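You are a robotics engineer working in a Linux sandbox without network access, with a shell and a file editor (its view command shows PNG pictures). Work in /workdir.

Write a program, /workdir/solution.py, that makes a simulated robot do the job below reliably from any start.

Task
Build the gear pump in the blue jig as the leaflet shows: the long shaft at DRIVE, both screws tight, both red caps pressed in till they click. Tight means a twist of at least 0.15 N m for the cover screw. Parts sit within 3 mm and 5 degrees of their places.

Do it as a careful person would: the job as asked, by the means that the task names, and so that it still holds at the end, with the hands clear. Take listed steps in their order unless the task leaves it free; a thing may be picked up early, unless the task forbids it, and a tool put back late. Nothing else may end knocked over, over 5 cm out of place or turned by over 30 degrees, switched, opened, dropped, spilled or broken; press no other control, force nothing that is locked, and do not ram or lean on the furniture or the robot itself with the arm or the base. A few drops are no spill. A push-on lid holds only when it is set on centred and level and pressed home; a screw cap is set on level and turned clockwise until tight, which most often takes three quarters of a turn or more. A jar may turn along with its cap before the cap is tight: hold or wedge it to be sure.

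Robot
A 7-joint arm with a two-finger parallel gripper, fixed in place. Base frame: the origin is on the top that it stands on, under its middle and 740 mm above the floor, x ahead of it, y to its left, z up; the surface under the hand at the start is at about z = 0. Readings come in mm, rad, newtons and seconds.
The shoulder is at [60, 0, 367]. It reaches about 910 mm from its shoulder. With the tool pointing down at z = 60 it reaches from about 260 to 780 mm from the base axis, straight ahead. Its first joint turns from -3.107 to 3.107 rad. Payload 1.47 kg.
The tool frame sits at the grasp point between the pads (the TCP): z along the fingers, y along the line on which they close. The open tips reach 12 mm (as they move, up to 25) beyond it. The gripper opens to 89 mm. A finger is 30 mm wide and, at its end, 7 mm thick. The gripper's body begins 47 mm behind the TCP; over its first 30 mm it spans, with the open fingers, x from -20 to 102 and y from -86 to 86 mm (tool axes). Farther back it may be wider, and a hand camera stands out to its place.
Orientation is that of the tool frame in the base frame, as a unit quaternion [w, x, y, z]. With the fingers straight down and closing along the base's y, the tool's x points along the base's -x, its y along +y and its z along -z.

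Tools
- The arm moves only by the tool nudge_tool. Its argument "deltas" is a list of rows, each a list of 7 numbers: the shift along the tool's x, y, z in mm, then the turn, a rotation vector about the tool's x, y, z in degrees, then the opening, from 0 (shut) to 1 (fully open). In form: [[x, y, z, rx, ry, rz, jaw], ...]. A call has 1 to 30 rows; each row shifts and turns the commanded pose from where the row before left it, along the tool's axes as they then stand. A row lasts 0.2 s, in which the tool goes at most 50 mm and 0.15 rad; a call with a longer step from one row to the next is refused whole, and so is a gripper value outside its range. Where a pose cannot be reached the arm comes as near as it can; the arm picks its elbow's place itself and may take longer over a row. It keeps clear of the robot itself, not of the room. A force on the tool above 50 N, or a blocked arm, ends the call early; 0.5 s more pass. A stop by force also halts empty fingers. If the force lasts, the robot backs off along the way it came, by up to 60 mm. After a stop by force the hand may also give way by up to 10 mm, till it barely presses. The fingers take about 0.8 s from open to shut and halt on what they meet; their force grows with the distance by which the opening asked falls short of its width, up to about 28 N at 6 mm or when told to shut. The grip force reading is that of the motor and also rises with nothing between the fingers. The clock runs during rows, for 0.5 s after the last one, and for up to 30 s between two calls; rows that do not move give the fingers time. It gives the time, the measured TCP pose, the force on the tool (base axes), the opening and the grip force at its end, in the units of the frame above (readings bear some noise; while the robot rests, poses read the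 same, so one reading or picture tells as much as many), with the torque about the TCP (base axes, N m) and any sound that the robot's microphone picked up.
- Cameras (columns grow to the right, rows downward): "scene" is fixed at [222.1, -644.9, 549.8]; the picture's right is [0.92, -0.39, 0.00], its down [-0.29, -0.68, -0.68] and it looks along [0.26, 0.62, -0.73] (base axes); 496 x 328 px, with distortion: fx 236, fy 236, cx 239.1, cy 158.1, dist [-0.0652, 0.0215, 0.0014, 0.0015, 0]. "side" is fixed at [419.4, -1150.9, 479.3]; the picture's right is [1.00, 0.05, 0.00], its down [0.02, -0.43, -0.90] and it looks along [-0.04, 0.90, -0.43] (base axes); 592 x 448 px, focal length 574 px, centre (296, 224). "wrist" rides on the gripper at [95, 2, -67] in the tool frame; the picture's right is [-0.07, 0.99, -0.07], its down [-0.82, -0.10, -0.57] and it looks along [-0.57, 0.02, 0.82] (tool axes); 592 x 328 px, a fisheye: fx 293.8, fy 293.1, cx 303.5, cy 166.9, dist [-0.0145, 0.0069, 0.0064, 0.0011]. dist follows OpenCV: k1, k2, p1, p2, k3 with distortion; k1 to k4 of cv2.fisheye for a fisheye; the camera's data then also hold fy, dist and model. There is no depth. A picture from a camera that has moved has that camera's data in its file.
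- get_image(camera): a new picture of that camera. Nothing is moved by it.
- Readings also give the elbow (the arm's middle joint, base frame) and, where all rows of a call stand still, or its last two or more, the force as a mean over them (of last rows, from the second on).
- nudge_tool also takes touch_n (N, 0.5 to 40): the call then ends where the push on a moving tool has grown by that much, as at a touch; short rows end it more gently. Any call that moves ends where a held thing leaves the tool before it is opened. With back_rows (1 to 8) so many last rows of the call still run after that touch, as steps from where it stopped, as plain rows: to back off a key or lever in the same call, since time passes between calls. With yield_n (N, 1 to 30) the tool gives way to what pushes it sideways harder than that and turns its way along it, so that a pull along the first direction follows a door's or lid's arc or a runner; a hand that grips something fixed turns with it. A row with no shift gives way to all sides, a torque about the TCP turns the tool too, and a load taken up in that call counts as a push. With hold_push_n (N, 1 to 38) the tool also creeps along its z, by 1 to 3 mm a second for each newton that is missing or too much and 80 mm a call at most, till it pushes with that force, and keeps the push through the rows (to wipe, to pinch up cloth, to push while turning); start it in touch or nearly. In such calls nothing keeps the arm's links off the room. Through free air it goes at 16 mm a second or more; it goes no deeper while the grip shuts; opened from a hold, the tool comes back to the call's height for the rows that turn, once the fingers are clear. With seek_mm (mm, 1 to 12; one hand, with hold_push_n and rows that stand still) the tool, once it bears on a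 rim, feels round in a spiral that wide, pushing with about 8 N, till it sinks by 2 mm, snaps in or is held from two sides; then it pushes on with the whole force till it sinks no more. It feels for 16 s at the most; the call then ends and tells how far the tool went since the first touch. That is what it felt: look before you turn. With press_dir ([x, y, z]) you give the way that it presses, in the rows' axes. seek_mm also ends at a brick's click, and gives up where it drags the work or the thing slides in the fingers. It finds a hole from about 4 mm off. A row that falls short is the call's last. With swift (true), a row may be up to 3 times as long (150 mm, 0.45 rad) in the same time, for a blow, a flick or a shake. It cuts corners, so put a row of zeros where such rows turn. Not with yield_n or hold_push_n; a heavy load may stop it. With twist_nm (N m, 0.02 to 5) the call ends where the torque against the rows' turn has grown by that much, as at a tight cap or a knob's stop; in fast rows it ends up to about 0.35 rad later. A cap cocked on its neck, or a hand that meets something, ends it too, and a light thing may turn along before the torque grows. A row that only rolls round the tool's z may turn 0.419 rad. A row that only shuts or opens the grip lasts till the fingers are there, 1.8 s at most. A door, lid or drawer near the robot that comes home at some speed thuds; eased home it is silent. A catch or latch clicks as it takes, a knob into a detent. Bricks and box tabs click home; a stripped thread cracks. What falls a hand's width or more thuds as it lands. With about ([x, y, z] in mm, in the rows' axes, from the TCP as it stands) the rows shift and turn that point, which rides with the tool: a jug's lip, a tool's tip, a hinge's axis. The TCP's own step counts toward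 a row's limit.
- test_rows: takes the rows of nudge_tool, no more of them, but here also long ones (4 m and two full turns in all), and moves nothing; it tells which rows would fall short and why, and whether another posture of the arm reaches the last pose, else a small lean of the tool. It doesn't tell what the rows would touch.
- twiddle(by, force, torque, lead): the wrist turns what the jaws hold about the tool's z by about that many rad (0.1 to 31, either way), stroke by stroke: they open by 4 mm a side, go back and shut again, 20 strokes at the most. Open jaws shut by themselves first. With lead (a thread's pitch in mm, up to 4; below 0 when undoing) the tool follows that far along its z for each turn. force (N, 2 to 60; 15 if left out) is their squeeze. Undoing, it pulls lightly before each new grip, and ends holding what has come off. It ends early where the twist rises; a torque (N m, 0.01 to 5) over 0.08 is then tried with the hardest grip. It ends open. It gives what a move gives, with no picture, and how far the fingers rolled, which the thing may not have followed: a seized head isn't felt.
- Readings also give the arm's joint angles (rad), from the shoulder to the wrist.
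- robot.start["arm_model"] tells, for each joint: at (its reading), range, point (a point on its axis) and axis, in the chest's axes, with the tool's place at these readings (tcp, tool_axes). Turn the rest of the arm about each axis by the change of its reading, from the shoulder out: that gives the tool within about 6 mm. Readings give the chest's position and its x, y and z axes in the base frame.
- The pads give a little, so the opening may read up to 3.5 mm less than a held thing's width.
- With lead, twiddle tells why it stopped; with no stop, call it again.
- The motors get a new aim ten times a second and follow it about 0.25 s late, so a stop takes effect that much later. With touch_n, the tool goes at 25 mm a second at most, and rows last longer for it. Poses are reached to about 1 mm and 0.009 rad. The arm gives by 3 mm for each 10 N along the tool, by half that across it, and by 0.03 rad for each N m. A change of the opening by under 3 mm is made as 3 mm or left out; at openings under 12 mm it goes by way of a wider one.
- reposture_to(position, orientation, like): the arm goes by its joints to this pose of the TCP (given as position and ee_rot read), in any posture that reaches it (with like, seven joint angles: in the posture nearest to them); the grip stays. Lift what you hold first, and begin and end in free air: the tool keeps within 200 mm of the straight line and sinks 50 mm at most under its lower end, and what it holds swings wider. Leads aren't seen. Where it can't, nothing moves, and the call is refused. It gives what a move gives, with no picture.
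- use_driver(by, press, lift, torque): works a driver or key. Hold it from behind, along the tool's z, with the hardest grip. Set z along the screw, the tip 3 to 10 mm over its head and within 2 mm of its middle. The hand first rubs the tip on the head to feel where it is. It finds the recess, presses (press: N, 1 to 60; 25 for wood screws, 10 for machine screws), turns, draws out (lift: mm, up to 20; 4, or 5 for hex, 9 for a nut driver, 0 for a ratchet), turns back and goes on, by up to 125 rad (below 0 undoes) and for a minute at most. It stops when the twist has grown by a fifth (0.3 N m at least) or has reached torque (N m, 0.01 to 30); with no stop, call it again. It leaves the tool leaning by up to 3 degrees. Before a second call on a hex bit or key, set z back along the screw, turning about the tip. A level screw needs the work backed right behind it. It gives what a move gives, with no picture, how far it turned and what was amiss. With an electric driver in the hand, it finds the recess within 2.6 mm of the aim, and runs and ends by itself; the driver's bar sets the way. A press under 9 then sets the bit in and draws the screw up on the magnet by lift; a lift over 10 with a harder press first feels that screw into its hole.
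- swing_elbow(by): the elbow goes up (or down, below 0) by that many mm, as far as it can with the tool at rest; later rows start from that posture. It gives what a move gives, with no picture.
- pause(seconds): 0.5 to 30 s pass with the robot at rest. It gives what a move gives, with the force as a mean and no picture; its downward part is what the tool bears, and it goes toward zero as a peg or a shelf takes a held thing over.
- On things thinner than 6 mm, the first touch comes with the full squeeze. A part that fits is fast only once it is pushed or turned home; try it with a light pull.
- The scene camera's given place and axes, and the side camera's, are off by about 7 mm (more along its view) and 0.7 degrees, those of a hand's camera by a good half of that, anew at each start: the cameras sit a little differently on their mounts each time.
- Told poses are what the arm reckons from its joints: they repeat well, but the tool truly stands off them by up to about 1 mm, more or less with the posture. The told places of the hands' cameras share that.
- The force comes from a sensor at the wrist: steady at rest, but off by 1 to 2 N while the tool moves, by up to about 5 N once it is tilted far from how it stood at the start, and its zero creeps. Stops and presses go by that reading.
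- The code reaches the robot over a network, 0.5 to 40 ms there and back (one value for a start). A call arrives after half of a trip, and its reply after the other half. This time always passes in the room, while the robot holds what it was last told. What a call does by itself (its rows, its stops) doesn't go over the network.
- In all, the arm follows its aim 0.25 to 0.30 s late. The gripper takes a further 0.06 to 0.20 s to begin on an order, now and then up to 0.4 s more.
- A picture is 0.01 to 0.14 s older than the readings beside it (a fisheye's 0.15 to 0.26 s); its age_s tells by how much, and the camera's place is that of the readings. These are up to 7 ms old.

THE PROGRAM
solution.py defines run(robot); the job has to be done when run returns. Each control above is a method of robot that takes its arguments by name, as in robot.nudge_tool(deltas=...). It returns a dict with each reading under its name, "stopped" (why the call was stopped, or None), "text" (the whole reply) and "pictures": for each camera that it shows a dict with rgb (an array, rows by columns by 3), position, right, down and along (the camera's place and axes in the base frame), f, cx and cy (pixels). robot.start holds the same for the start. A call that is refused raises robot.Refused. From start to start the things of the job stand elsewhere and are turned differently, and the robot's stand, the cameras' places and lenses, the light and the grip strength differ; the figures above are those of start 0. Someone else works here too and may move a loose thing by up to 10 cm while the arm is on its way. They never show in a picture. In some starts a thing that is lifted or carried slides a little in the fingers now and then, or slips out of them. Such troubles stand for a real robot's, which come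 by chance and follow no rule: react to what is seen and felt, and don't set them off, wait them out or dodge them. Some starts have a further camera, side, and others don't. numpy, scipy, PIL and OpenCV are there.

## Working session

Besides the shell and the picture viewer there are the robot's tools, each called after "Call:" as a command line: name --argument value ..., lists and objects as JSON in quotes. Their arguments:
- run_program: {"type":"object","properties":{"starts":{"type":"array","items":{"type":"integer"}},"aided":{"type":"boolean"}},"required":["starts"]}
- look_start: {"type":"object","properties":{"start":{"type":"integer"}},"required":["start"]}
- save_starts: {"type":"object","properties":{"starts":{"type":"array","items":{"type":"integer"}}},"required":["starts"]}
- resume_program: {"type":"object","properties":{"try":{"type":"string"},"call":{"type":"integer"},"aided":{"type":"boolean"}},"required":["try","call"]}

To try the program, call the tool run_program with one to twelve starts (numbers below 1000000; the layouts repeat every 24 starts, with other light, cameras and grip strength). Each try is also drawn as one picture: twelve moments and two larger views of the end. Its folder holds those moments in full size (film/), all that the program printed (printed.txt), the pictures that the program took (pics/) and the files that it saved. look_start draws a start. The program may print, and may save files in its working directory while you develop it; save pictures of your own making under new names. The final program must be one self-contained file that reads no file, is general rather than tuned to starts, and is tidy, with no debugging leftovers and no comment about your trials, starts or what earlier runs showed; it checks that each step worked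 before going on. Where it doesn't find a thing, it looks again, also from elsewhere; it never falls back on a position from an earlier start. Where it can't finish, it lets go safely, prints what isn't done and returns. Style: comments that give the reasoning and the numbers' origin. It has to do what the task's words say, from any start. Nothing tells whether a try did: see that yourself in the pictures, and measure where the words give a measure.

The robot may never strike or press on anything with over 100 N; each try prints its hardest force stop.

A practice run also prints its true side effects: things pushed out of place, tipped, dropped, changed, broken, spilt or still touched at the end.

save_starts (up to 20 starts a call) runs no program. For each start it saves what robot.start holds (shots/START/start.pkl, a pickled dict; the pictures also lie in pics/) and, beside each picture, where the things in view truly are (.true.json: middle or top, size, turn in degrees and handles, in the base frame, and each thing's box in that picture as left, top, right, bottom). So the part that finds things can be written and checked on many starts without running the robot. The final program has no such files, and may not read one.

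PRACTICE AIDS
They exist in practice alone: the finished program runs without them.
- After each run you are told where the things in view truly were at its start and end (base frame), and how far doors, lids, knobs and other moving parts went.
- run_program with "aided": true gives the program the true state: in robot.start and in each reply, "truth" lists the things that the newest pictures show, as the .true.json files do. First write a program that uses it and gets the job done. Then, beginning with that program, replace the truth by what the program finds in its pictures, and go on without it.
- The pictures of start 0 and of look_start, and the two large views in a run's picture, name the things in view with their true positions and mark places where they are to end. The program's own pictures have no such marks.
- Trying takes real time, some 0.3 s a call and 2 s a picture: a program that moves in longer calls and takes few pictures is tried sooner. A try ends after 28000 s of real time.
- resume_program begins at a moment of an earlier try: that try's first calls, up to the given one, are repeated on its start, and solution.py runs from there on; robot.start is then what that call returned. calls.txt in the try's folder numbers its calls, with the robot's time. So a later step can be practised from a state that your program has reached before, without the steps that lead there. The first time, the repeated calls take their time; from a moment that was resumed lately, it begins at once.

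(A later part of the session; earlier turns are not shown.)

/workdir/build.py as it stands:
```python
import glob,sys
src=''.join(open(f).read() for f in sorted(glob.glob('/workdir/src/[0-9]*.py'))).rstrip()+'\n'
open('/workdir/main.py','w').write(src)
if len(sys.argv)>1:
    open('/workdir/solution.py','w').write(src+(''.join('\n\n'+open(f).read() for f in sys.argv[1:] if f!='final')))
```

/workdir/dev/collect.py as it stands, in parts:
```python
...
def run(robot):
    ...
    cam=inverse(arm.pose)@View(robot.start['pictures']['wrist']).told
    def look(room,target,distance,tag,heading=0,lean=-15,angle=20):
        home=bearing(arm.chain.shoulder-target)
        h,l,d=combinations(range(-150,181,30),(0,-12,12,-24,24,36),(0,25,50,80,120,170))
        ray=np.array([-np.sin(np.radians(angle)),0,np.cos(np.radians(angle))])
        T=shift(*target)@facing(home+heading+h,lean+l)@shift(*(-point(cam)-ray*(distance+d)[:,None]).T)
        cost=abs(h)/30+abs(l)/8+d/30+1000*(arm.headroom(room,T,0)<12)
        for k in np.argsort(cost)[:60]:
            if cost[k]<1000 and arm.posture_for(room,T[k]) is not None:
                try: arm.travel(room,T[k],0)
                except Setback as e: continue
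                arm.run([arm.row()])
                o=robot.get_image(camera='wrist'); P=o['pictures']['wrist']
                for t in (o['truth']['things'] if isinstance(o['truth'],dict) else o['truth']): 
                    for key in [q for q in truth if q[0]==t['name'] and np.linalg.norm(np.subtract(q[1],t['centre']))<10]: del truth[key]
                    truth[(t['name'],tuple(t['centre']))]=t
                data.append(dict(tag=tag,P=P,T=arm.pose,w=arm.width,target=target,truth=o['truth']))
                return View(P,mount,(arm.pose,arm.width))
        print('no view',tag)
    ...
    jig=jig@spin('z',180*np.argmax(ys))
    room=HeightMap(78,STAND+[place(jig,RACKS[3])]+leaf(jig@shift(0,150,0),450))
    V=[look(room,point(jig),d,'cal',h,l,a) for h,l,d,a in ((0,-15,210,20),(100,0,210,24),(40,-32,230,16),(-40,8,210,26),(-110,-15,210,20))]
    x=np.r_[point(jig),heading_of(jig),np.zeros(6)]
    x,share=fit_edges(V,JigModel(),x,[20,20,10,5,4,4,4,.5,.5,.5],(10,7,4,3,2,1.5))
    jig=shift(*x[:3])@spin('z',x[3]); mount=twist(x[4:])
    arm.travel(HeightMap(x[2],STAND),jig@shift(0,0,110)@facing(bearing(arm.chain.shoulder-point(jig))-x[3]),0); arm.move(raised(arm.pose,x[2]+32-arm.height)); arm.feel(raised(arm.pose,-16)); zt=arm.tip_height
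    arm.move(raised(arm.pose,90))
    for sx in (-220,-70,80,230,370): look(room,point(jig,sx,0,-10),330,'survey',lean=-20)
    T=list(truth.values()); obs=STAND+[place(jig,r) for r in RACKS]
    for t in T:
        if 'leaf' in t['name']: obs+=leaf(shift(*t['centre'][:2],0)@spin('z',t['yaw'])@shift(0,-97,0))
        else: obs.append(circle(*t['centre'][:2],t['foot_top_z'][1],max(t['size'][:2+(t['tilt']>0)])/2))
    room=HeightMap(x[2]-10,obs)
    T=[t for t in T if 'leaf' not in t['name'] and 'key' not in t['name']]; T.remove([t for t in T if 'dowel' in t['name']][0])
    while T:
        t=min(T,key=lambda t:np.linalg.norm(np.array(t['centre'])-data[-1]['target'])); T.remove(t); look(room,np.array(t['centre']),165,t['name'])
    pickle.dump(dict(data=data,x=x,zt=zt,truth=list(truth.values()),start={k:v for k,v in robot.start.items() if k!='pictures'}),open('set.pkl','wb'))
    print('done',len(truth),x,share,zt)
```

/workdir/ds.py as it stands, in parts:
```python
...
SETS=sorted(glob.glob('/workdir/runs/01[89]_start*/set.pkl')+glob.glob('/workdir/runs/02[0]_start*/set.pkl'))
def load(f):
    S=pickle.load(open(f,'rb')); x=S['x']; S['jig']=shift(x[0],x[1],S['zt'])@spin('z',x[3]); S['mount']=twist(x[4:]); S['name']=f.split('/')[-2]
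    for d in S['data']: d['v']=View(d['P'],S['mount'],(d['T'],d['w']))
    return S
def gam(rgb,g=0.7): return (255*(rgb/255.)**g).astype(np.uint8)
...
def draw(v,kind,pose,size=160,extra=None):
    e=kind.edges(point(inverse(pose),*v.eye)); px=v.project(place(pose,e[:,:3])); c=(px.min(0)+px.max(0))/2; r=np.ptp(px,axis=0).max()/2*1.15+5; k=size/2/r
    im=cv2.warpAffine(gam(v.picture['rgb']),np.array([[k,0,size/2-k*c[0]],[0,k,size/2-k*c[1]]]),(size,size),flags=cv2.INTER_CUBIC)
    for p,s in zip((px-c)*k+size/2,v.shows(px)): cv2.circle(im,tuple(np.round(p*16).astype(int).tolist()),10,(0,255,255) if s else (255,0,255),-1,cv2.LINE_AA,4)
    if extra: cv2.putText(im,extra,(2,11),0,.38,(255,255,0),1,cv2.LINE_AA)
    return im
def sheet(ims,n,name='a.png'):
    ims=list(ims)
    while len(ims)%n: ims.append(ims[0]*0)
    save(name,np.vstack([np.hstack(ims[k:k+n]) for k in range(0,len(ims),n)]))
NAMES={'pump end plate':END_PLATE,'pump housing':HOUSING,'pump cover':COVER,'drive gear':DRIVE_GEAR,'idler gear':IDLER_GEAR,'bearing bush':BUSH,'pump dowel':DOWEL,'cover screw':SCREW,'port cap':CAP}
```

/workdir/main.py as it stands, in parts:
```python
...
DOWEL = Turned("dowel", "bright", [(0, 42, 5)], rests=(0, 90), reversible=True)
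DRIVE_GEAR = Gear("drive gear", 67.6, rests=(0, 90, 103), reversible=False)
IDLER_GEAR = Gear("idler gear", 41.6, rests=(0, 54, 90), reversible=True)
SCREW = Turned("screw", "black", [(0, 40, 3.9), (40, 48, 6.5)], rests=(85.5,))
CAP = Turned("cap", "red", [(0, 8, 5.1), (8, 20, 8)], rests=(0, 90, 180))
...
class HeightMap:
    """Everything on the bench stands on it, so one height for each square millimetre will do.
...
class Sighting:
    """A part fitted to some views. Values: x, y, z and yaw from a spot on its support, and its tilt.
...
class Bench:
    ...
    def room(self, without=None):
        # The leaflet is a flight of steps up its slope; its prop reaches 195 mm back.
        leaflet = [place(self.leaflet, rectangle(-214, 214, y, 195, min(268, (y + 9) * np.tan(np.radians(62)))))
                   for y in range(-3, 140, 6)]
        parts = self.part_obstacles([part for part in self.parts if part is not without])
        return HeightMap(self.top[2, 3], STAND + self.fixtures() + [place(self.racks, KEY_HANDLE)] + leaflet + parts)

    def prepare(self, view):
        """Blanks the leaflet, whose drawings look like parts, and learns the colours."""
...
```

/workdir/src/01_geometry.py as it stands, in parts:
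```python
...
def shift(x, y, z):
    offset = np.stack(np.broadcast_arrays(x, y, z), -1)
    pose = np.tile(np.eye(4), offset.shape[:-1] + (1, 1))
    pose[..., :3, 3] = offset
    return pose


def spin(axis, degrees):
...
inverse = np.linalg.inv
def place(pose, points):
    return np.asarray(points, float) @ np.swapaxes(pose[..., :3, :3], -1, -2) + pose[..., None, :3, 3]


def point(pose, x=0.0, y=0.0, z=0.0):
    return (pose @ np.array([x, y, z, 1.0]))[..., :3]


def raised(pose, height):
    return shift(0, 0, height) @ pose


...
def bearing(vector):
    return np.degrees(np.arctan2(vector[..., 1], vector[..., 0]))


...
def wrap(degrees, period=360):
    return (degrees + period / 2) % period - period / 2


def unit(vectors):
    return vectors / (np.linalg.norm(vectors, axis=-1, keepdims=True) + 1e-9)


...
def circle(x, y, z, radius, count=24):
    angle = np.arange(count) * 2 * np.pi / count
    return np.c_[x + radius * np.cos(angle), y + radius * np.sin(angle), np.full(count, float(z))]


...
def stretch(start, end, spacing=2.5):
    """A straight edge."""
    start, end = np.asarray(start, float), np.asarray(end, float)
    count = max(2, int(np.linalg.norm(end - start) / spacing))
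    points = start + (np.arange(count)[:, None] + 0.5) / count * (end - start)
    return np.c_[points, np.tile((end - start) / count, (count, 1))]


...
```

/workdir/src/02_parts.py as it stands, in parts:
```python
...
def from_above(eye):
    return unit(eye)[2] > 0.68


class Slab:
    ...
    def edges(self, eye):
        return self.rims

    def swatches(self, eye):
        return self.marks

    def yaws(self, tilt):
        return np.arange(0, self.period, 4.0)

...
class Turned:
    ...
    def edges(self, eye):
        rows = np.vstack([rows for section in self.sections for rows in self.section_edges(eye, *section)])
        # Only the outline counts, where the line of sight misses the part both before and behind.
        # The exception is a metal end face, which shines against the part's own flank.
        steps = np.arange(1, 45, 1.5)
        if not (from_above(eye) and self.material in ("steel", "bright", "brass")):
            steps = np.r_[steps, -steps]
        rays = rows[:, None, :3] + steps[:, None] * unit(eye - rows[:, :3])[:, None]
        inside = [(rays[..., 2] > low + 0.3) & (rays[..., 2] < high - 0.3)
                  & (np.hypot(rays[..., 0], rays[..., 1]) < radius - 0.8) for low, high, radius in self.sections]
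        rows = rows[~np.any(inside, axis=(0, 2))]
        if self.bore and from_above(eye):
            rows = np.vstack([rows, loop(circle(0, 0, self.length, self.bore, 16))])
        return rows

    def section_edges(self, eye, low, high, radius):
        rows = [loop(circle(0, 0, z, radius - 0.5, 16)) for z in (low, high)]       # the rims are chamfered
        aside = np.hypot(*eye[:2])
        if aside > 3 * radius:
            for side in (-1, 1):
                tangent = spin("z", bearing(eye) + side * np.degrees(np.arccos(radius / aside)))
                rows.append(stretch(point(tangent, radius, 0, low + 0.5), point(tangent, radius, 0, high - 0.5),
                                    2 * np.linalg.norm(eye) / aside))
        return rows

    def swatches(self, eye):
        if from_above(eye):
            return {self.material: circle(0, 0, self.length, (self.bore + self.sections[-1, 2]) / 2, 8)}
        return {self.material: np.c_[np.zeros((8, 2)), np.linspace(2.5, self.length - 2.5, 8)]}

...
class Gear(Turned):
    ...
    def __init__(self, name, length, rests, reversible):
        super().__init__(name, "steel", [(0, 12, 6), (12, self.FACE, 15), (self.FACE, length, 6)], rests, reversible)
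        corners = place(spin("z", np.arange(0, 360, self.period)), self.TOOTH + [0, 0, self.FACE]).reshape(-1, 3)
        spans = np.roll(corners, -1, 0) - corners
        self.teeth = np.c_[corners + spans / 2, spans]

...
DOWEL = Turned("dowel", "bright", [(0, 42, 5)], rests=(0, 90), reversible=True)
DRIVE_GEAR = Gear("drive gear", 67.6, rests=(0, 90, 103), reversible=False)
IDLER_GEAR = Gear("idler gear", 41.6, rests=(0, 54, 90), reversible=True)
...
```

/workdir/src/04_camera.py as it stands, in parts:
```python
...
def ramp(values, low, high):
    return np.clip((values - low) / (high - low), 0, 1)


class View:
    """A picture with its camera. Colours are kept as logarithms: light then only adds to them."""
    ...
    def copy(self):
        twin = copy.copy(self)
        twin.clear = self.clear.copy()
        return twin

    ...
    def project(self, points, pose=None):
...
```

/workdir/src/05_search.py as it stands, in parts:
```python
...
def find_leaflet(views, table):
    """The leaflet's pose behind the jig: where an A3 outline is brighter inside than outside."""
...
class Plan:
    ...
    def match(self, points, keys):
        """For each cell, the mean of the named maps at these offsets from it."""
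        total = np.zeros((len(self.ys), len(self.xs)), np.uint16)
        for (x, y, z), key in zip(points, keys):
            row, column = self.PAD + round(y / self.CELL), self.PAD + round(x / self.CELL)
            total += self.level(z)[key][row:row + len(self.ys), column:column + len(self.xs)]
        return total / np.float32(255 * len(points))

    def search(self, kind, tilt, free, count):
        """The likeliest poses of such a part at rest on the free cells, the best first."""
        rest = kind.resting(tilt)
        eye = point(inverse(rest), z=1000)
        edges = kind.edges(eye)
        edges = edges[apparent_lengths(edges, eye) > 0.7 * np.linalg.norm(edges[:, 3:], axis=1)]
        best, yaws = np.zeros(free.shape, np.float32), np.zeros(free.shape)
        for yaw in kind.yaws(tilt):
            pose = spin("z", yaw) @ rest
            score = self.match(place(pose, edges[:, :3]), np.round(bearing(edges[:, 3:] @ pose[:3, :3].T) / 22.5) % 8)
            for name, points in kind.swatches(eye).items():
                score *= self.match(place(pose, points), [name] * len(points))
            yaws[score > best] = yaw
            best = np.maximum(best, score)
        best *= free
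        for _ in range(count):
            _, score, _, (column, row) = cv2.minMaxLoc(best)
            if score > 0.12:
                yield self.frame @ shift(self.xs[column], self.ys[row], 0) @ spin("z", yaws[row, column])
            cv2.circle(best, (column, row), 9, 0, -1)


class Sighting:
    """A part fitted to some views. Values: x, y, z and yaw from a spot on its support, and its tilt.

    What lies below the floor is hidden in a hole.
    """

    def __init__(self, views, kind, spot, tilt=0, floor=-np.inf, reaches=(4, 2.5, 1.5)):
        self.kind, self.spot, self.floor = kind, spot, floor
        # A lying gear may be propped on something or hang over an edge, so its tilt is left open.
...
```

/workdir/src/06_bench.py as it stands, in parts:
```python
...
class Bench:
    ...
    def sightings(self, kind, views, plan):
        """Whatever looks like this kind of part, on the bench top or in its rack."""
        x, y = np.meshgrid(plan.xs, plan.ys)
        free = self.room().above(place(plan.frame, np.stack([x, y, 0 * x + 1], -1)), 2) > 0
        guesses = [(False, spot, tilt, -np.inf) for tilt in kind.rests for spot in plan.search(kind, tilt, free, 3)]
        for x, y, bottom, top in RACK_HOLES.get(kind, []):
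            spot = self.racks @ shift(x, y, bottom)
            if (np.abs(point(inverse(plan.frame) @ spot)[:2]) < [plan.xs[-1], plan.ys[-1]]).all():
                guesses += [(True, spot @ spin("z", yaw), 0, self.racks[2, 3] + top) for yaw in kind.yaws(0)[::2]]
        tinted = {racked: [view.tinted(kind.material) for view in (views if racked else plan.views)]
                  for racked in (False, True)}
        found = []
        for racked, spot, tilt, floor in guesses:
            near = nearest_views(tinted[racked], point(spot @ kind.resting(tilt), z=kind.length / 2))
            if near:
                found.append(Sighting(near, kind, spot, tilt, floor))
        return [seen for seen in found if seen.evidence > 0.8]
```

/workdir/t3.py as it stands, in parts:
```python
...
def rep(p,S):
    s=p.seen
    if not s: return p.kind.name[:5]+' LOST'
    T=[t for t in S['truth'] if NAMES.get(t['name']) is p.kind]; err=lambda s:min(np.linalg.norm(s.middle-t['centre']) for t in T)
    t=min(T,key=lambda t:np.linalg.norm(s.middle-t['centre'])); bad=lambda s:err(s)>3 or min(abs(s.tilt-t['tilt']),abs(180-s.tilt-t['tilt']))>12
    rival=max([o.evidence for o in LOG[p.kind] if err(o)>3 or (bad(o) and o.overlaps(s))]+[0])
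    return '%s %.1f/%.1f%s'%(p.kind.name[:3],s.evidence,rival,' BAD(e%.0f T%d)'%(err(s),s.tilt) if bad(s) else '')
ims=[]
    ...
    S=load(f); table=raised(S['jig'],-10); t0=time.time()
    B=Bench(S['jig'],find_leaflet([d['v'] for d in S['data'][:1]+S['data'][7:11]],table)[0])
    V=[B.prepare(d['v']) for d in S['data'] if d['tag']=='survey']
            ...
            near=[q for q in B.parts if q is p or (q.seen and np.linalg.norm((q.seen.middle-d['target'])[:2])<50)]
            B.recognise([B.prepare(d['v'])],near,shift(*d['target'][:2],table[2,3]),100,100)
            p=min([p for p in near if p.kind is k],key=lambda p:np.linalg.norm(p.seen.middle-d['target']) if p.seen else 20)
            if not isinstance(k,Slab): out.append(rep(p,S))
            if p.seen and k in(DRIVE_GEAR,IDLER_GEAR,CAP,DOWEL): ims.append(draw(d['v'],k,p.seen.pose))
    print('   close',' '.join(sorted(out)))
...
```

View /workdir/v/a.png

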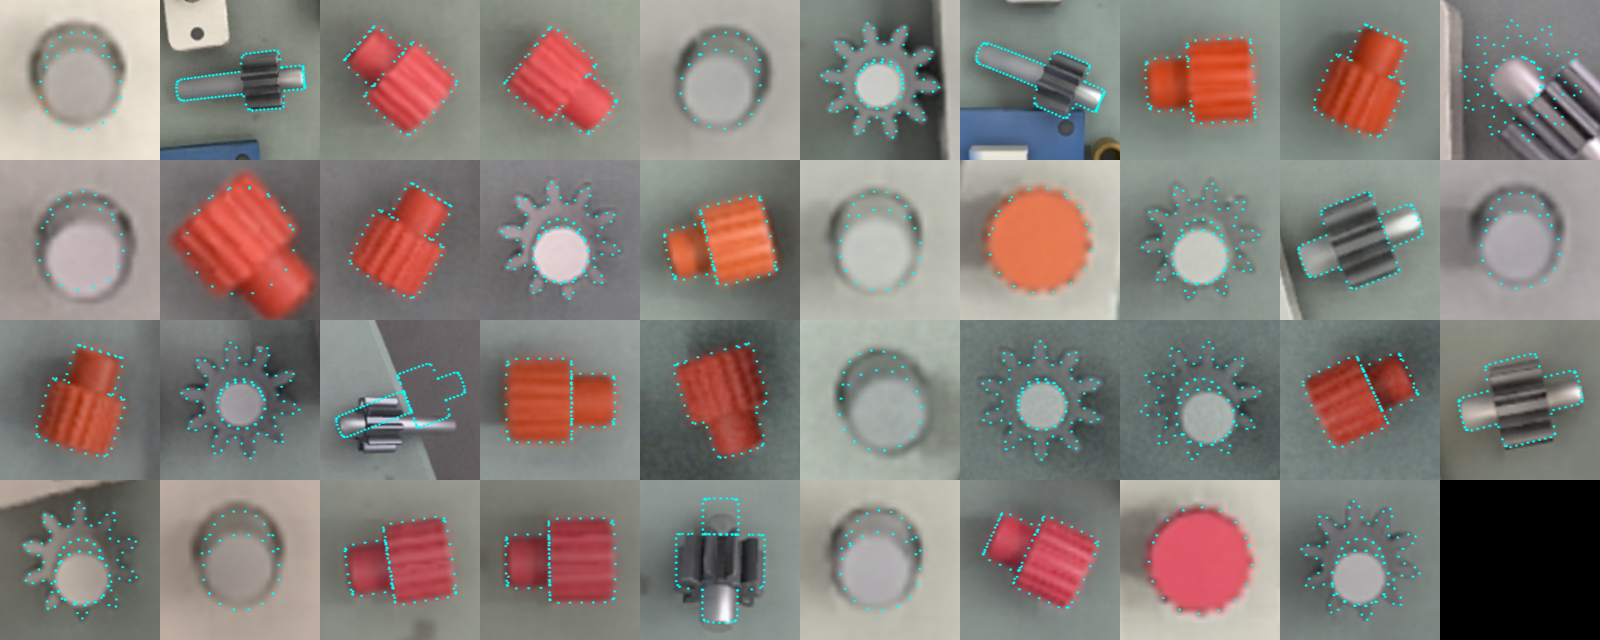

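```bash
cd /workdir && python3 - <<'E'
s=open('/workdir/src/02_parts.py').read()
a=s.index('        # Only the outline counts'); b=s.index('        if self.bore and from_above')
s=s[:a]+'''        # On a plain part only the outline shows, where the line of sight misses the part both before
        # and behind. Teeth and metal end faces also stand out against the part itself.
        steps = np.arange(1, 45, 1.2)
        if self.material in ("red", "black") or not (from_above(eye) or isinstance(self, Gear)):
            steps = np.r_[steps, -steps]
        rows = rows[~self.contains(rows[:, None, :3] + steps[:, None] * unit(eye - rows[:, :3])[:, None]).any(1)]
'''+s[b:]
s=s.replace('''    def section_edges(self, eye, low, high, radius):
        rows = [loop''','''    def contains(self, points):
        z, out = points[..., 2], np.hypot(points[..., 0], points[..., 1])
        radius = self.sections[np.searchsorted(self.sections[:-1, 1], z), 2]
        near_step = np.abs(z[..., None] - self.sections[:-1, 1]).min(-1, initial=1) < 0.2
        return (z > 0.2) & (z < self.length - 0.2) & (out < np.where(near_step, self.sections[0, 2], radius) - 0.7)

    def section_edges(self, eye, low, high, radius):
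        rows = [loop''',1)
a=s.index('        corners = place(spin("z", np.arange(0, 360, self.period))'); b=s.index('    def yaws(self, tilt):\n        return super()')
s=s[:a]+'''        self.corners = place(spin("z", np.arange(0, 360, self.period)), self.TOOTH).reshape(-1, 3)
        self.spans = np.roll(self.corners, -1, 0) - self.corners

    def contains(self, points):
        out = np.hypot(points[..., 0], points[..., 1])
        aside = out * np.abs(np.sin(np.radians(wrap(bearing(points), self.period))))
        return super().contains(points) & ((out < 9.2) | (aside < np.interp(out, [9.4, 12, 14.8], [1.1, 1.4, 0.5])))

    def section_edges(self, eye, low, high, radius):
        # From above, the shaft's end is the clearest mark, and what lies under the teeth is in the dark.
        above = from_above(eye)
        if high != self.FACE:
            return super().section_edges(eye, low, high, radius) * (1 if not above else 2 if high > self.FACE else 0)
        rows = [np.c_[self.corners + self.spans / 2 + [0, 0, z], self.spans] for z in ([high] if above else [low, high])]
        lit = np.cross(self.spans, eye - self.corners)[:, 2] < 0
        ridges = [] if above else self.corners[lit != np.roll(lit, 1)]
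        return rows + [stretch(corner + [0, 0, low], corner + [0, 0, high], 4) for corner in ridges
                       if np.linalg.norm(corner) > 11]

    def resting(self, tilt):
        """A lying gear rests on two teeth."""
        return super().resting(tilt) @ spin("z", self.period / 2)

'''+s[b:]
open('/workdir/src/02_parts.py','w').write(s)
s=open('/workdir/src/05_search.py').read()
a=s.index('        best, yaws = np.zeros(free.shape'); b=s.index('class Sighting')
s=s[:a]+'''        edges = edges[::1 + len(edges) // 120]
        yaws, scores = kind.yaws(tilt), []
        for pose in spin("z", yaws) @ rest:
            score = self.match(place(pose, edges[:, :3]), np.round(bearing(edges[:, 3:] @ pose[:3, :3].T) / 22.5) % 8)
            for name, points in kind.swatches(eye).items():
                score *= ramp(self.match(place(pose, points), [name] * len(points)), 0, 0.7)
            scores.append(score * free)
        scores = np.array(scores)
        for _ in range(count):
            # At each of the best places, the three best ways round are passed on.
            _, row, column = np.unravel_index(scores.argmax(), scores.shape)
            top, left = max(row - 8, 0), max(column - 8, 0)
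            near = scores[:, top:row + 9, left:column + 9]
            for _ in range(3):
                k, row, column = np.unravel_index(near.argmax(), near.shape)
                if near[k, row, column] > 0.12:
                    yield self.frame @ shift(self.xs[left + column], self.ys[top + row], 0) @ spin("z", yaws[k])
                near[np.abs(wrap(yaws - yaws[k])) < 30] = 0
            near[:] = 0


'''+s[b:]
open('/workdir/src/05_search.py','w').write(s)
s=open('/workdir/dev/collect.py').read()
s=s.replace("    for sx in (-220,-70,80,230,370): look(room,point(jig,sx,0,-10),330,'survey',lean=-20)\n","""    B=Bench(jig,find_leaflet([View(d['P'],mount,(d['T'],d['w'])) for d in data],raised(jig,-10))[0]); room=HeightMap(x[2]+68,B.room().obstacles)
    for sx,sy in ((-190,-130),(-30,-130),(130,-130),(260,-130),(390,-130),(390,100),(260,100),(130,100),(-30,100),(-190,100)): look(room,point(jig,sx,sy,-10),280,'survey',lean=-22,angle=28)
""")
s=s.replace("look(room,np.array(t['centre']),165,t['name'])","[look(room,np.array(t['centre']),175,t['name'],lean=-12,roll=r) for r in (-18,18)]")
s=s.replace("lean=-15,angle=20):","lean=-15,angle=20,roll=0):").replace("lean+l)@shift(*(-point(cam)","0)@spin('x',roll)@spin('y',-(lean+l))@shift(*(-point(cam)")
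s=s.replace("and 'key' not in t['name']]","and 'key' not in t['name'] and 'bush' not in t['name'] and 'housing' not in t['name']]")
open('/workdir/dev/collect.py','w').write(s)
E
python3 build.py dev/collect.py && python3 t3.py 0 2 3 4 6 7 && python3 - <<'E'
from ds import *
S=load(SETS[2])
for d in S['data']:
    T=d['truth']['things'] if isinstance(d['truth'],dict) else d['truth']
    print([(t['centre'][:2],t['yaw']) for t in T if 'screw' in t['name']])
E
```

```text
018_start13 15 dri 5.8/4.0 idl 3.7/4.8 bus 4.8/2.0 dow 1.5/0.0 scr 7.0/4.8 cap 3.4/2.6 bus 5.8/2.1 dow 1.9/0.0 scr 5.9/4.8 cap 3.7/2.6
   close bus 6.8/0.0 bus 7.4/0.0 cap 4.4/2.4 cap 4.9/2.4 dow 2.5/0.0 dri 4.9/3.8 idl 2.2/2.2 BAD(e3 T84) scr 7.0/7.0 BAD(e3 T85) scr 7.6/7.6 BAD(e3 T85)
019_start1 15 dri 4.7/3.2 idl 3.5/1.1 bus 5.3/2.0 dow 0.9/0.0 scr 7.2/4.1 cap 3.7/2.6 bus 6.0/2.0 dow 1.3/0.0 scr 7.4/4.1 cap 3.7/2.6
   close bus 5.7/1.3 bus 6.7/0.0 cap 4.7/2.1 cap 5.2/2.3 dow 1.5/0.0 dri 7.9/7.9 BAD(e11 T0) idl 6.1/1.9 scr 7.2/3.7 scr 7.5/4.0
019_start18 18 dri 6.6/2.3 idl 2.0/0.0 bus 6.0/2.0 dow 0.9/0.0 scr 5.9/3.9 cap 3.0/2.4 bus 5.9/2.0 dowel LOST scr 7.0/3.9 cap 3.7/2.4
   close bus 5.1/0.0 bus 6.8/1.0 cap 4.2/0.0 cap 4.5/1.7 dow 1.5/0.0 dri 5.6/5.6 BAD(e13 T0) idl 6.7/2.8 scr 6.7/6.7 BAD(e4 T85) scr 7.3/3.6
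019_start2 15 dri 1.6/1.6 BAD(e4 T107) idl 6.9/1.2 bus 5.6/2.6 dow 1.6/1.6 BAD(e214 T90) scr 5.0/2.0 cap 3.4/3.6 bus 5.8/3.0 dow 1.4/1.6 BAD(e210 T90) scr 4.1/2.0 cap 4.2/3.6
   close bus 5.5/0.0 bus 6.6/0.0 cap 4.3/1.8 cap 4.6/1.8 dow 2.1/0.0 dri 4.6/4.6 BAD(e4 T103) idl 7.8/7.8 BAD(e6 T0) scr 4.9/0.0 scr 5.1/0.0
019_start6 17 dri 5.2/2.5 idl 2.6/2.1 bus 5.2/2.0 dow 1.7/0.0 scr 7.1/4.8 cap 4.2/3.0 bus 6.3/2.6 dow 1.3/0.0 scr 3.7/4.8 cap 4.1/3.0
   close bus 5.4/0.0 bus 5.5/0.0 cap 4.5/1.5 cap 4.6/1.9 dow 2.1/0.0 dri 7.6/7.6 BAD(e8 T0) idl 5.7/2.2 scr 4.9/0.0 scr 7.5/3.4
019_start9 15 dri 7.8/0.0 idl 4.3/2.1 bus 6.2/2.4 dow 1.0/0.0 scr 6.2/3.4 cap 3.0/2.0 bus 6.3/2.6 dow 1.3/0.0 scr 6.5/3.4 cap 3.6/2.0
   close bus 5.8/0.0 bus 7.0/0.0 cap 4.2/0.0 cap 4.7/1.8 dow 1.8/0.0 dri 4.5/0.0 idl 6.2/6.2 BAD(e3 T54) scr 5.4/2.4 scr 6.6/6.6 BAD(e3 T85)
[([721.0, 118.0], -98.0), ([827.0, -106.0], 22.0)]
[([721.0, 118.0], -98.0), ([827.0, -106.0], 22.0)]
[([721.0, 118.0], -98.0), ([827.0, -106.0], 22.0)]
[([721.0, 118.0], -98.0), ([827.0, -106.0], 22.0)]
[([721.0, 118.0], -98.0), ([827.0, -106.0], 22.0)]
[([721.0, 118.0], -98.0), ([827.0, -106.0], 22.0)]
[([721.0, 118.0], -98.0), ([827.0, -106.0], 22.0)]
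[([721.0, 118.0], -98.0), ([827.0, -106.0], 22.0)]
[([721.0, 118.0], -98.0), ([827.0, -106.0], 22.0)]
[([721.0, 118.0], -98.0), ([827.0, -106.0], 22.0)]
[([721.0, 118.0], -98.0), ([827.0, -106.0], 22.0)]
[([721.0, 118.0], -98.0), ([827.0, -106.0], 22.0)]
[([721.0, 118.0], -98.0), ([827.0, -106.0], 22.0)]
[([721.0, 118.0], -98.0), ([827.0, -106.0], 22.0)]
[([721.0, 118.0], -98.0), ([827.0, -106.0], 22.0)]
[([721.0, 118.0], -98.0), ([827.0, -106.0], 22.0)]
[([721.0, 118.0], -98.0), ([827.0, -106.0], 22.0)]
[([721.0, 118.0], -98.0), ([827.0, -106.0], 22.0)]
[([721.0, 118.0], -98.0), ([827.0, -106.0], 22.0)]
[([721.0, 118.0], -98.0), ([827.0, -106.0], 22.0)]
[([721.0, 118.0], -98.0), ([827.0, -106.0], 22.0)]
[([721.0, 118.0], -98.0), ([827.0, -106.0], 22.0)]
[([721.0, 118.0], -98.0), ([827.0, -106.0], 22.0)]
```

View /workdir/v/a.png

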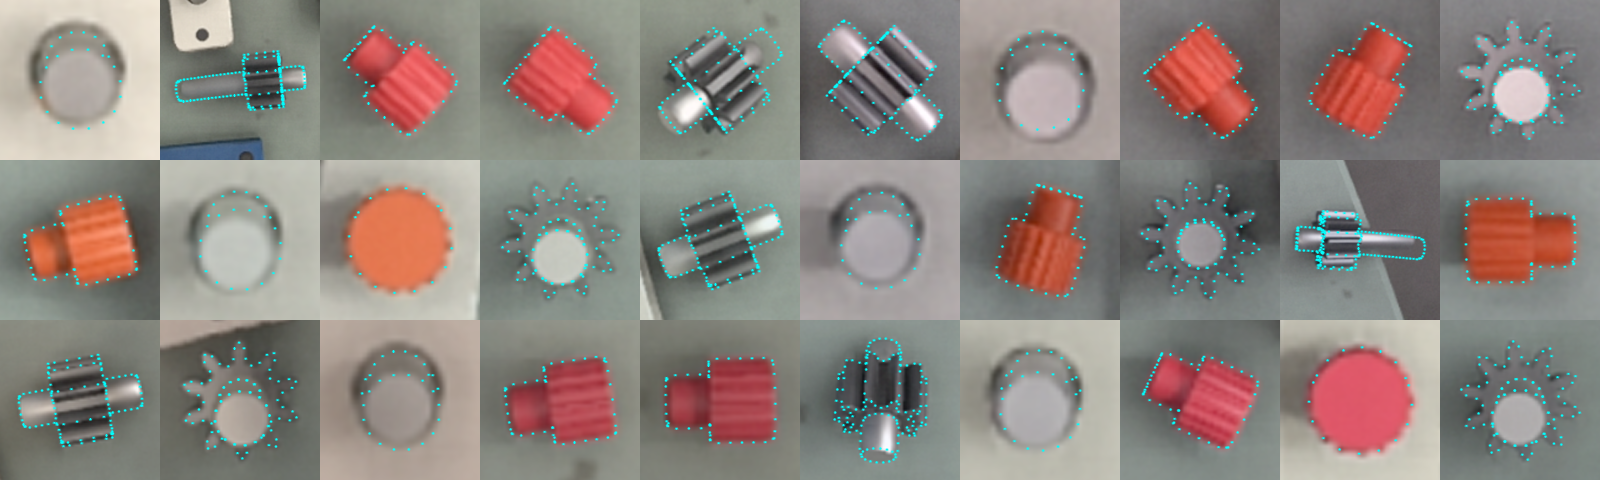

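```bash
cd /workdir && python3 - <<'E'
s=open('/workdir/src/02_parts.py').read()
s=s.replace('''        """A lying gear rests on two teeth."""
        return super().resting(tilt) @ spin("z", self.period / 2)
''','''        """A lying gear rests on two teeth, wherever its shaft ends."""
        pose = super().resting(tilt) @ spin("z", self.period / 2)
        if abs(tilt) < 20:
            return pose
        return raised(pose, -place(pose @ shift(0, 0, self.sections[1, :2]), self.corners)[..., 2].min())
''')
s=s.replace("rests=(0, 90, 103)","rests=(0, 90, 103, 115)")
open('/workdir/src/02_parts.py','w').write(s)
s=open('/workdir/src/06_bench.py').read()
s=s.replace('''                found.append(Sighting(near, kind, spot, tilt, floor))
        return [seen for seen in found if seen.evidence > 0.8]''','''                found.append(Sighting(near, kind, spot, tilt, floor))
                found[-1].evidence += racked        # a chance match is far less likely in one given hole
        return [seen for seen in found if seen.evidence > 1.3]''')
open('/workdir/src/06_bench.py','w').write(s)
E
python3 build.py dev/collect.py
```

```text
(no output)
```

Call:
run_program --starts '[37,26,16,51]' --aided true

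```text
start 37: the program ran to its end; ended at 155 s after 136 calls; force stops 0; side effects: none; picture: runs/020_start37/film.png
truly, at the start (base frame, mm): pump end plate middle [342.0, 84.0, 3.0], turned 112.0 degrees; pump housing middle [205.0, -173.0, 3.0], turned 98.0 degrees; drive gear middle [382.0, -342.0, 7.0], turned 128.0 degrees; idler gear middle [324.0, -481.0, 10.0], turned -27.0 degrees; pump cover middle [255.0, -350.0, 3.0], turned 136.0 degrees; bearing bush middle [237.0, -264.0, 1.0], turned -159.0 degrees; pump dowel middle [430.0, -364.0, 19.0], turned -45.0 degrees; bearing bush middle [475.0, -354.0, 1.0], turned -106.0 degrees; pump dowel middle [461.0, -395.0, 19.0], turned -45.0 degrees; cover screw middle [462.0, -443.0, -1.0], turned -167.0 degrees; cover screw middle [545.0, -540.0, -1.0], turned 148.0 degrees; port cap middle [461.0, -211.0, 2.0], turned 17.0 degrees; port cap middle [508.0, -222.0, 2.0], turned -159.0 degrees; leaflet middle [636.0, -97.0, 126.0], turned -50.0 degrees
truly, at the end (base frame, mm): pump end plate middle [342.0, 84.0, 3.0], turned 112.0 degrees; pump housing middle [205.0, -173.0, 3.0], turned 98.0 degrees; drive gear middle [382.0, -342.0, 7.0], turned 128.0 degrees; idler gear middle [324.0, -481.0, 10.0], turned -27.0 degrees; pump cover middle [255.0, -350.0, 3.0], turned 136.0 degrees; bearing bush middle [237.0, -264.0, 1.0], turned -159.0 degrees; pump dowel middle [430.0, -364.0, 19.0], turned -45.0 degrees; bearing bush middle [475.0, -354.0, 1.0], turned -106.0 degrees; pump dowel middle [461.0, -395.0, 19.0], turned -45.0 degrees; cover screw middle [462.0, -443.0, -1.0], turned -167.0 degrees; cover screw middle [545.0, -540.0, -1.0], turned 148.0 degrees; port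 cap middle [461.0, -211.0, 2.0], turned 17.0 degrees; port cap middle [508.0, -222.0, 2.0], turned -159.0 degrees; yellow hex key middle [604.0, -402.0, 56.0], turned -45.0 degrees
done 15 [ 330.48 -237.55    3.63  -44.51   -3.68    1.64    3.52    0.03   -0.12    0.07] 0.8608667254447937 4.027101988977222

start 26: the program ran to its end; ended at 155 s after 136 calls; force stops 0; side effects: none; picture: runs/020_start26/film.png
truly, at the start (base frame, mm): pump end plate middle [179.0, -274.0, 1.0], turned -44.0 degrees; pump housing middle [222.0, -380.0, 1.0], turned -122.0 degrees; drive gear middle [323.0, -632.0, 3.0], turned -35.0 degrees; idler gear middle [383.0, -471.0, 13.0], turned -42.0 degrees; pump cover middle [276.0, -118.0, 1.0], turned 50.0 degrees; bearing bush middle [367.0, -228.0, -1.0], turned 25.0 degrees; pump dowel middle [423.0, -450.0, 17.0], turned -43.0 degrees; bearing bush middle [147.0, -132.0, -1.0], turned 16.0 degrees; pump dowel middle [455.0, -479.0, 17.0], turned -43.0 degrees; cover screw middle [487.0, -509.0, 20.0], turned -43.0 degrees; cover screw middle [520.0, -539.0, 20.0], turned -43.0 degrees; port cap middle [495.0, -296.0, 0.0], turned -121.0 degrees; port cap middle [524.0, -468.0, 0.0], turned -59.0 degrees
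truly, at the end (base frame, mm): pump end plate middle [179.0, -274.0, 1.0], turned -44.0 degrees; pump housing middle [222.0, -380.0, 1.0], turned -122.0 degrees; drive gear middle [323.0, -632.0, 3.0], turned -35.0 degrees; idler gear middle [383.0, -471.0, 13.0], turned -42.0 degrees; pump cover middle [276.0, -118.0, 1.0], turned 50.0 degrees; bearing bush middle [367.0, -228.0, -1.0], turned 25.0 degrees; pump dowel middle [423.0, -450.0, 17.0], turned -43.0 degrees; bearing bush middle [147.0, -132.0, -1.0], turned 16.0 degrees; pump dowel middle [455.0, -479.0, 17.0], turned -43.0 degrees; cover screw middle [487.0, -509.0, 20.0], turned -43.0 degrees; cover screw middle [520.0, -539.0, 20.0], turned -43.0 degrees; port cap middle [495.0, -296.0, 0.0], turned -121.0 degrees; port cap middle [524.0, -468.0, 0.0], turned -59.0 degrees; yellow hex key middle [598.0, -482.0, 54.0], turned -43.0 degrees
done 15 [ 319.78 -327.5     1.66  -42.57    1.46   -1.79    2.63   -0.15    0.24   -0.34] 0.868961751461029 2.1266670768725824

start 16: the program ran to its end; ended at 157 s after 137 calls; force stops 0; side effects: none; picture: runs/020_start16/film.png
truly, at the start (base frame, mm): pump end plate middle [181.0, -130.0, 3.0], turned 151.0 degrees; pump housing middle [195.0, -326.0, 3.0], turned -36.0 degrees; drive gear middle [348.0, -554.0, 6.0], turned 138.0 degrees; idler gear middle [465.0, -519.0, 21.0], turned -40.0 degrees; pump cover middle [275.0, -399.0, 3.0], turned 71.0 degrees; bearing bush middle [313.0, -205.0, 1.0], turned -148.0 degrees; pump dowel middle [468.0, -404.0, 19.0], turned -40.0 degrees; bearing bush middle [306.0, -141.0, 1.0], turned 9.0 degrees; pump dowel middle [502.0, -432.0, 19.0], turned -40.0 degrees; cover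 screw middle [553.0, -423.0, -1.0], turned 44.0 degrees; cover screw middle [572.0, -567.0, -1.0], turned -74.0 degrees; port cap middle [559.0, -249.0, 2.0], turned 61.0 degrees; port cap middle [614.0, -287.0, 2.0], turned 137.0 degrees; yellow hex key middle [645.0, -428.0, 56.0], turned -40.0 degrees
truly, at the end (base frame, mm): pump end plate middle [181.0, -130.0, 3.0], turned 151.0 degrees; pump housing middle [195.0, -326.0, 3.0], turned -36.0 degrees; drive gear middle [348.0, -554.0, 6.0], turned 138.0 degrees; idler gear middle [465.0, -519.0, 21.0], turned -40.0 degrees; pump cover middle [275.0, -399.0, 3.0], turned 71.0 degrees; bearing bush middle [313.0, -205.0, 1.0], turned -148.0 degrees; pump dowel middle [468.0, -404.0, 19.0], turned -40.0 degrees; bearing bush middle [306.0, -141.0, 1.0], turned 9.0 degrees; pump dowel middle [502.0, -432.0, 19.0], turned -40.0 degrees; cover screw middle [553.0, -423.0, -1.0], turned 44.0 degrees; cover screw middle [572.0, -567.0, -1.0], turned -74.0 degrees; port cap middle [559.0, -249.0, 2.0], turned 61.0 degrees; port cap middle [614.0, -287.0, 2.0], turned 137.0 degrees; leaflet middle [631.0, -100.0, 127.0], turned -35.0 degrees; yellow hex key middle [645.0, -428.0, 56.0], turned -40.0 degrees
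done 15 [ 359.37 -287.94    4.27  -39.25   -4.13    0.47   -0.21   -0.05    0.09   -0.9 ] 0.8669732213020325 4.627632967028145

start 51: the program ran to its end; ended at 161 s after 139 calls; force stops 0; side effects: none; picture: runs/020_start51/film.png
truly, at the start (base frame, mm): pump end plate middle [770.0, 164.0, 0.0], turned 12.0 degrees; pump housing middle [692.0, 30.0, 0.0], turned -21.0 degrees; drive gear middle [487.0, 340.0, 25.0], turned -41.0 degrees; idler gear middle [432.0, 382.0, 12.0], turned -170.0 degrees; pump cover middle [755.0, 355.0, 0.0], turned 167.0 degrees; bearing bush middle [603.0, 99.0, -2.0], turned -138.0 degrees; pump dowel middle [400.0, 225.0, 16.0], turned 178.0 degrees; bearing bush middle [579.0, 277.0, -2.0], turned -130.0 degrees; pump dowel middle [356.0, 226.0, 16.0], turned 178.0 degrees; cover screw middle [411.0, 39.0, -4.0], turned 163.0 degrees; cover screw middle [253.0, 79.0, -4.0], turned -75.0 degrees; port cap middle [367.0, 28.0, -1.0], turned -89.0 degrees; port cap middle [295.0, 179.0, -1.0], turned 145.0 degrees; yellow hex key middle [246.0, 135.0, 53.0], turned 178.0 degrees
truly, at the end (base frame, mm): pump end plate middle [770.0, 164.0, 0.0], turned 12.0 degrees; pump housing middle [692.0, 30.0, 0.0], turned -21.0 degrees; drive gear middle [487.0, 340.0, 25.0], turned -41.0 degrees; idler gear middle [432.0, 382.0, 12.0], turned -170.0 degrees; pump cover middle [755.0, 355.0, 0.0], turned 167.0 degrees; bearing bush middle [603.0, 99.0, -2.0], turned -138.0 degrees; pump dowel middle [400.0, 225.0, 16.0], turned 178.0 degrees; bearing bush middle [579.0, 277.0, -2.0], turned -130.0 degrees; pump dowel middle [356.0, 226.0, 16.0], turned 178.0 degrees; cover screw middle [411.0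, 39.0, -4.0], turned 163.0 degrees; cover screw middle [253.0, 79.0, -4.0], turned -75.0 degrees; port cap middle [367.0, 28.0, -1.0], turned -89.0 degrees; port cap middle [295.0, 179.0, -1.0], turned 145.0 degrees; yellow hex key middle [246.0, 135.0, 53.0], turned 178.0 degrees; leaflet middle [573.0, -118.0, 124.0], turned 176.0 degrees
done 15 [ 558.04  200.2     0.79 -182.4    -1.93    0.3     0.73   -0.56   -0.07    0.26] 0.9463460445404053 1.1269086145562923
```

```bash
cd /workdir && python3 - <<'E'
s=open('t3.py').read()
s=s.replace("S['data'][:1]+S['data'][7:11]","S['data'][:6]")
s=s.replace("""    for d in S['data']:
        if d['tag'] in NAMES:""","""    D=[d for d in S['data'] if d['tag'] in NAMES]
    for d,d2 in zip(D[::2],D[1::2]):
        if 1:""").replace("[B.prepare(d['v'])],near","[B.prepare(d['v']),B.prepare(d2['v'])],near").replace("err(s)>3 ","err(s)>4.5 ").replace("err(o)>3 ","err(o)>4.5 ")
s=s.replace("in(DRIVE_GEAR,IDLER_GEAR,CAP,DOWEL): ims.append(draw(d['v'],k,p.seen.pose))","in(DRIVE_GEAR,IDLER_GEAR,SCREW,DOWEL): ims+=[draw(q['v'],k,p.seen.pose,extra='T%.1f'%p.seen.tilt) for q in (d,d2)]")
open('t3.py','w').write(s)
E
python3 t3.py 8 9 10 11
```

```text
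020_start16 21 dri 3.8/2.7 idl 4.3/2.2 bus 6.8/1.7 dow 2.2/0.0 scr 6.0/2.3 cap 3.2/2.4 bus 4.2/2.0 dow 2.3/0.0 scr 5.2/2.3 cap 3.7/2.4
   close cap 4.0/1.7 cap 4.4/2.1 dow 3.1/0.0 dri 6.5/0.0 idl 2.6/0.0 scr 5.5/2.2 scr 7.0/3.5
020_start26 21 dri 3.5/0.0 idl 7.1/4.3 bus 6.5/2.9 dow 3.2/0.0 scr 4.8/1.6 cap 4.3/2.7 bus 5.2/2.5 dow 3.1/0.0 scr 4.9/1.6 cap 3.9/2.3
   close cap 4.5/1.8 cap 4.5/2.0 dow 2.1/0.0 dri 5.2/3.2 idl 8.3/1.3 scr 5.0/0.0 scr 5.1/0.0
020_start37 21 dri 3.5/2.1 idl 3.7/1.7 bus 5.9/2.7 dow 3.9/1.7 scr 7.1/4.2 cap 3.3/2.6 bus 5.5/2.2 dow 3.8/1.7 scr 6.5/4.2 cap 3.4/2.6
   close cap 4.1/2.2 cap 4.3/1.9 dow 3.2/0.0 dri 4.9/1.8 idl 5.0/0.0 scr 7.2/3.4 scr 7.3/3.3
020_start51 23 dri 3.3/0.0 idl 4.1/0.0 bus 5.9/0.0 dow 2.3/1.4 scr 6.7/3.9 cap 4.0/2.8 bus 5.6/2.2 dow 2.4/1.4 screw LOST cap 3.2/2.7
   close cap 4.2/2.2 cap 4.3/2.4 dow 3.0/0.0 dri 5.4/0.0 idl 6.4/0.0 scr 7.2/3.3 scr 7.3/4.0
```

View /workdir/v/a.png

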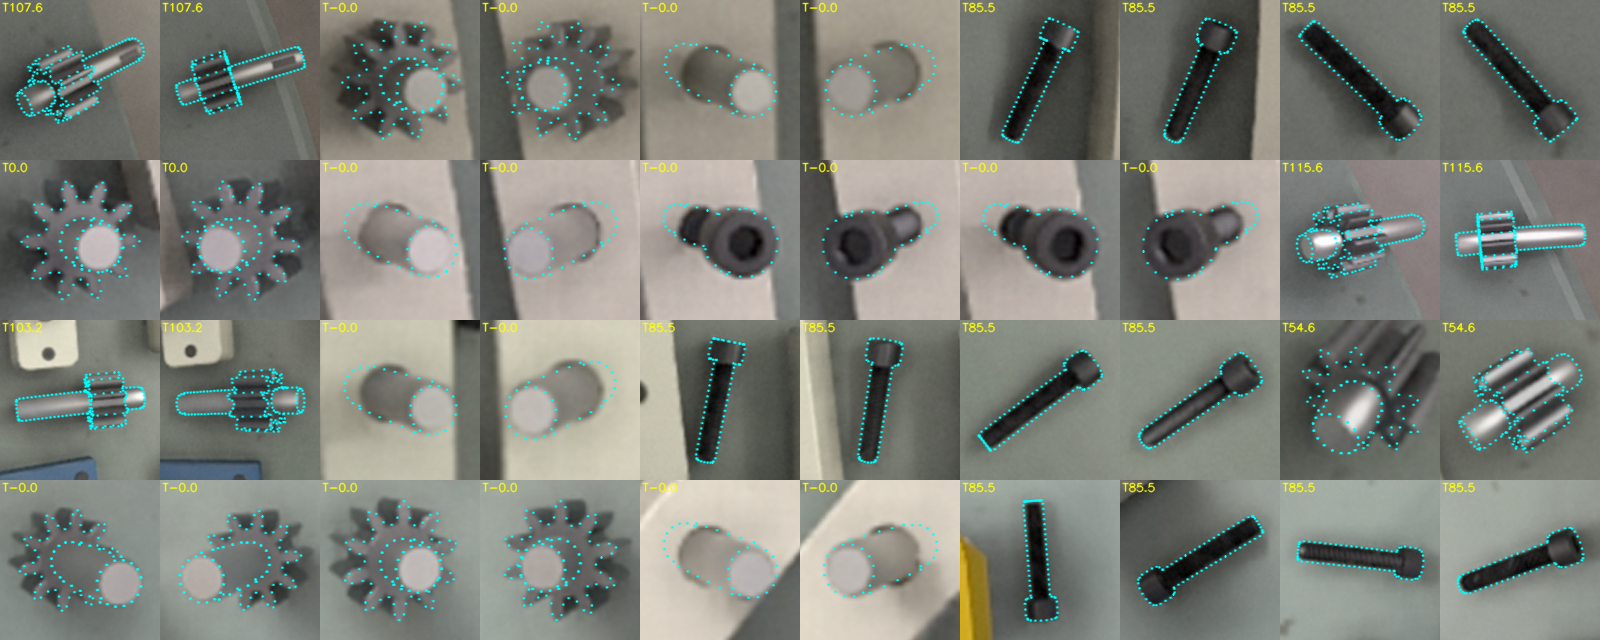

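```bash
cd /workdir && cat > t2.py <<'E'
from ds import *
S=load(SETS[11]); table=raised(S['jig'],-10)
B=Bench(S['jig'],find_leaflet([d['v'] for d in S['data'][:6]],table)[0])
V=[B.prepare(d['v']) for d in S['data'] if d['tag']=='survey']
print(len(V),[point(inverse(table),*v.eye).round().tolist() for v in V])
ims=[]
for v in V[3:7]:
    im=gam(v.picture['rgb']).copy(); im[v.clear==0]//=2; cv2.circle(im,tuple(map(int,v.project(np.array([253,79,-4.])))),30,(255,0,0),1); ims.append(im)
sheet(ims,2)
E
python3 t2.py
```

```text
10 [[-214.0, -144.0, 278.0], [-53.0, -147.0, 277.0], [110.0, -150.0, 278.0], [246.0, -155.0, 277.0], [385.0, -158.0, 277.0], [295.0, -18.0, 263.0], [185.0, 58.0, 266.0], [104.0, 88.0, 277.0], [-58.0, 92.0, 279.0], [-217.0, 94.0, 278.0]]
```

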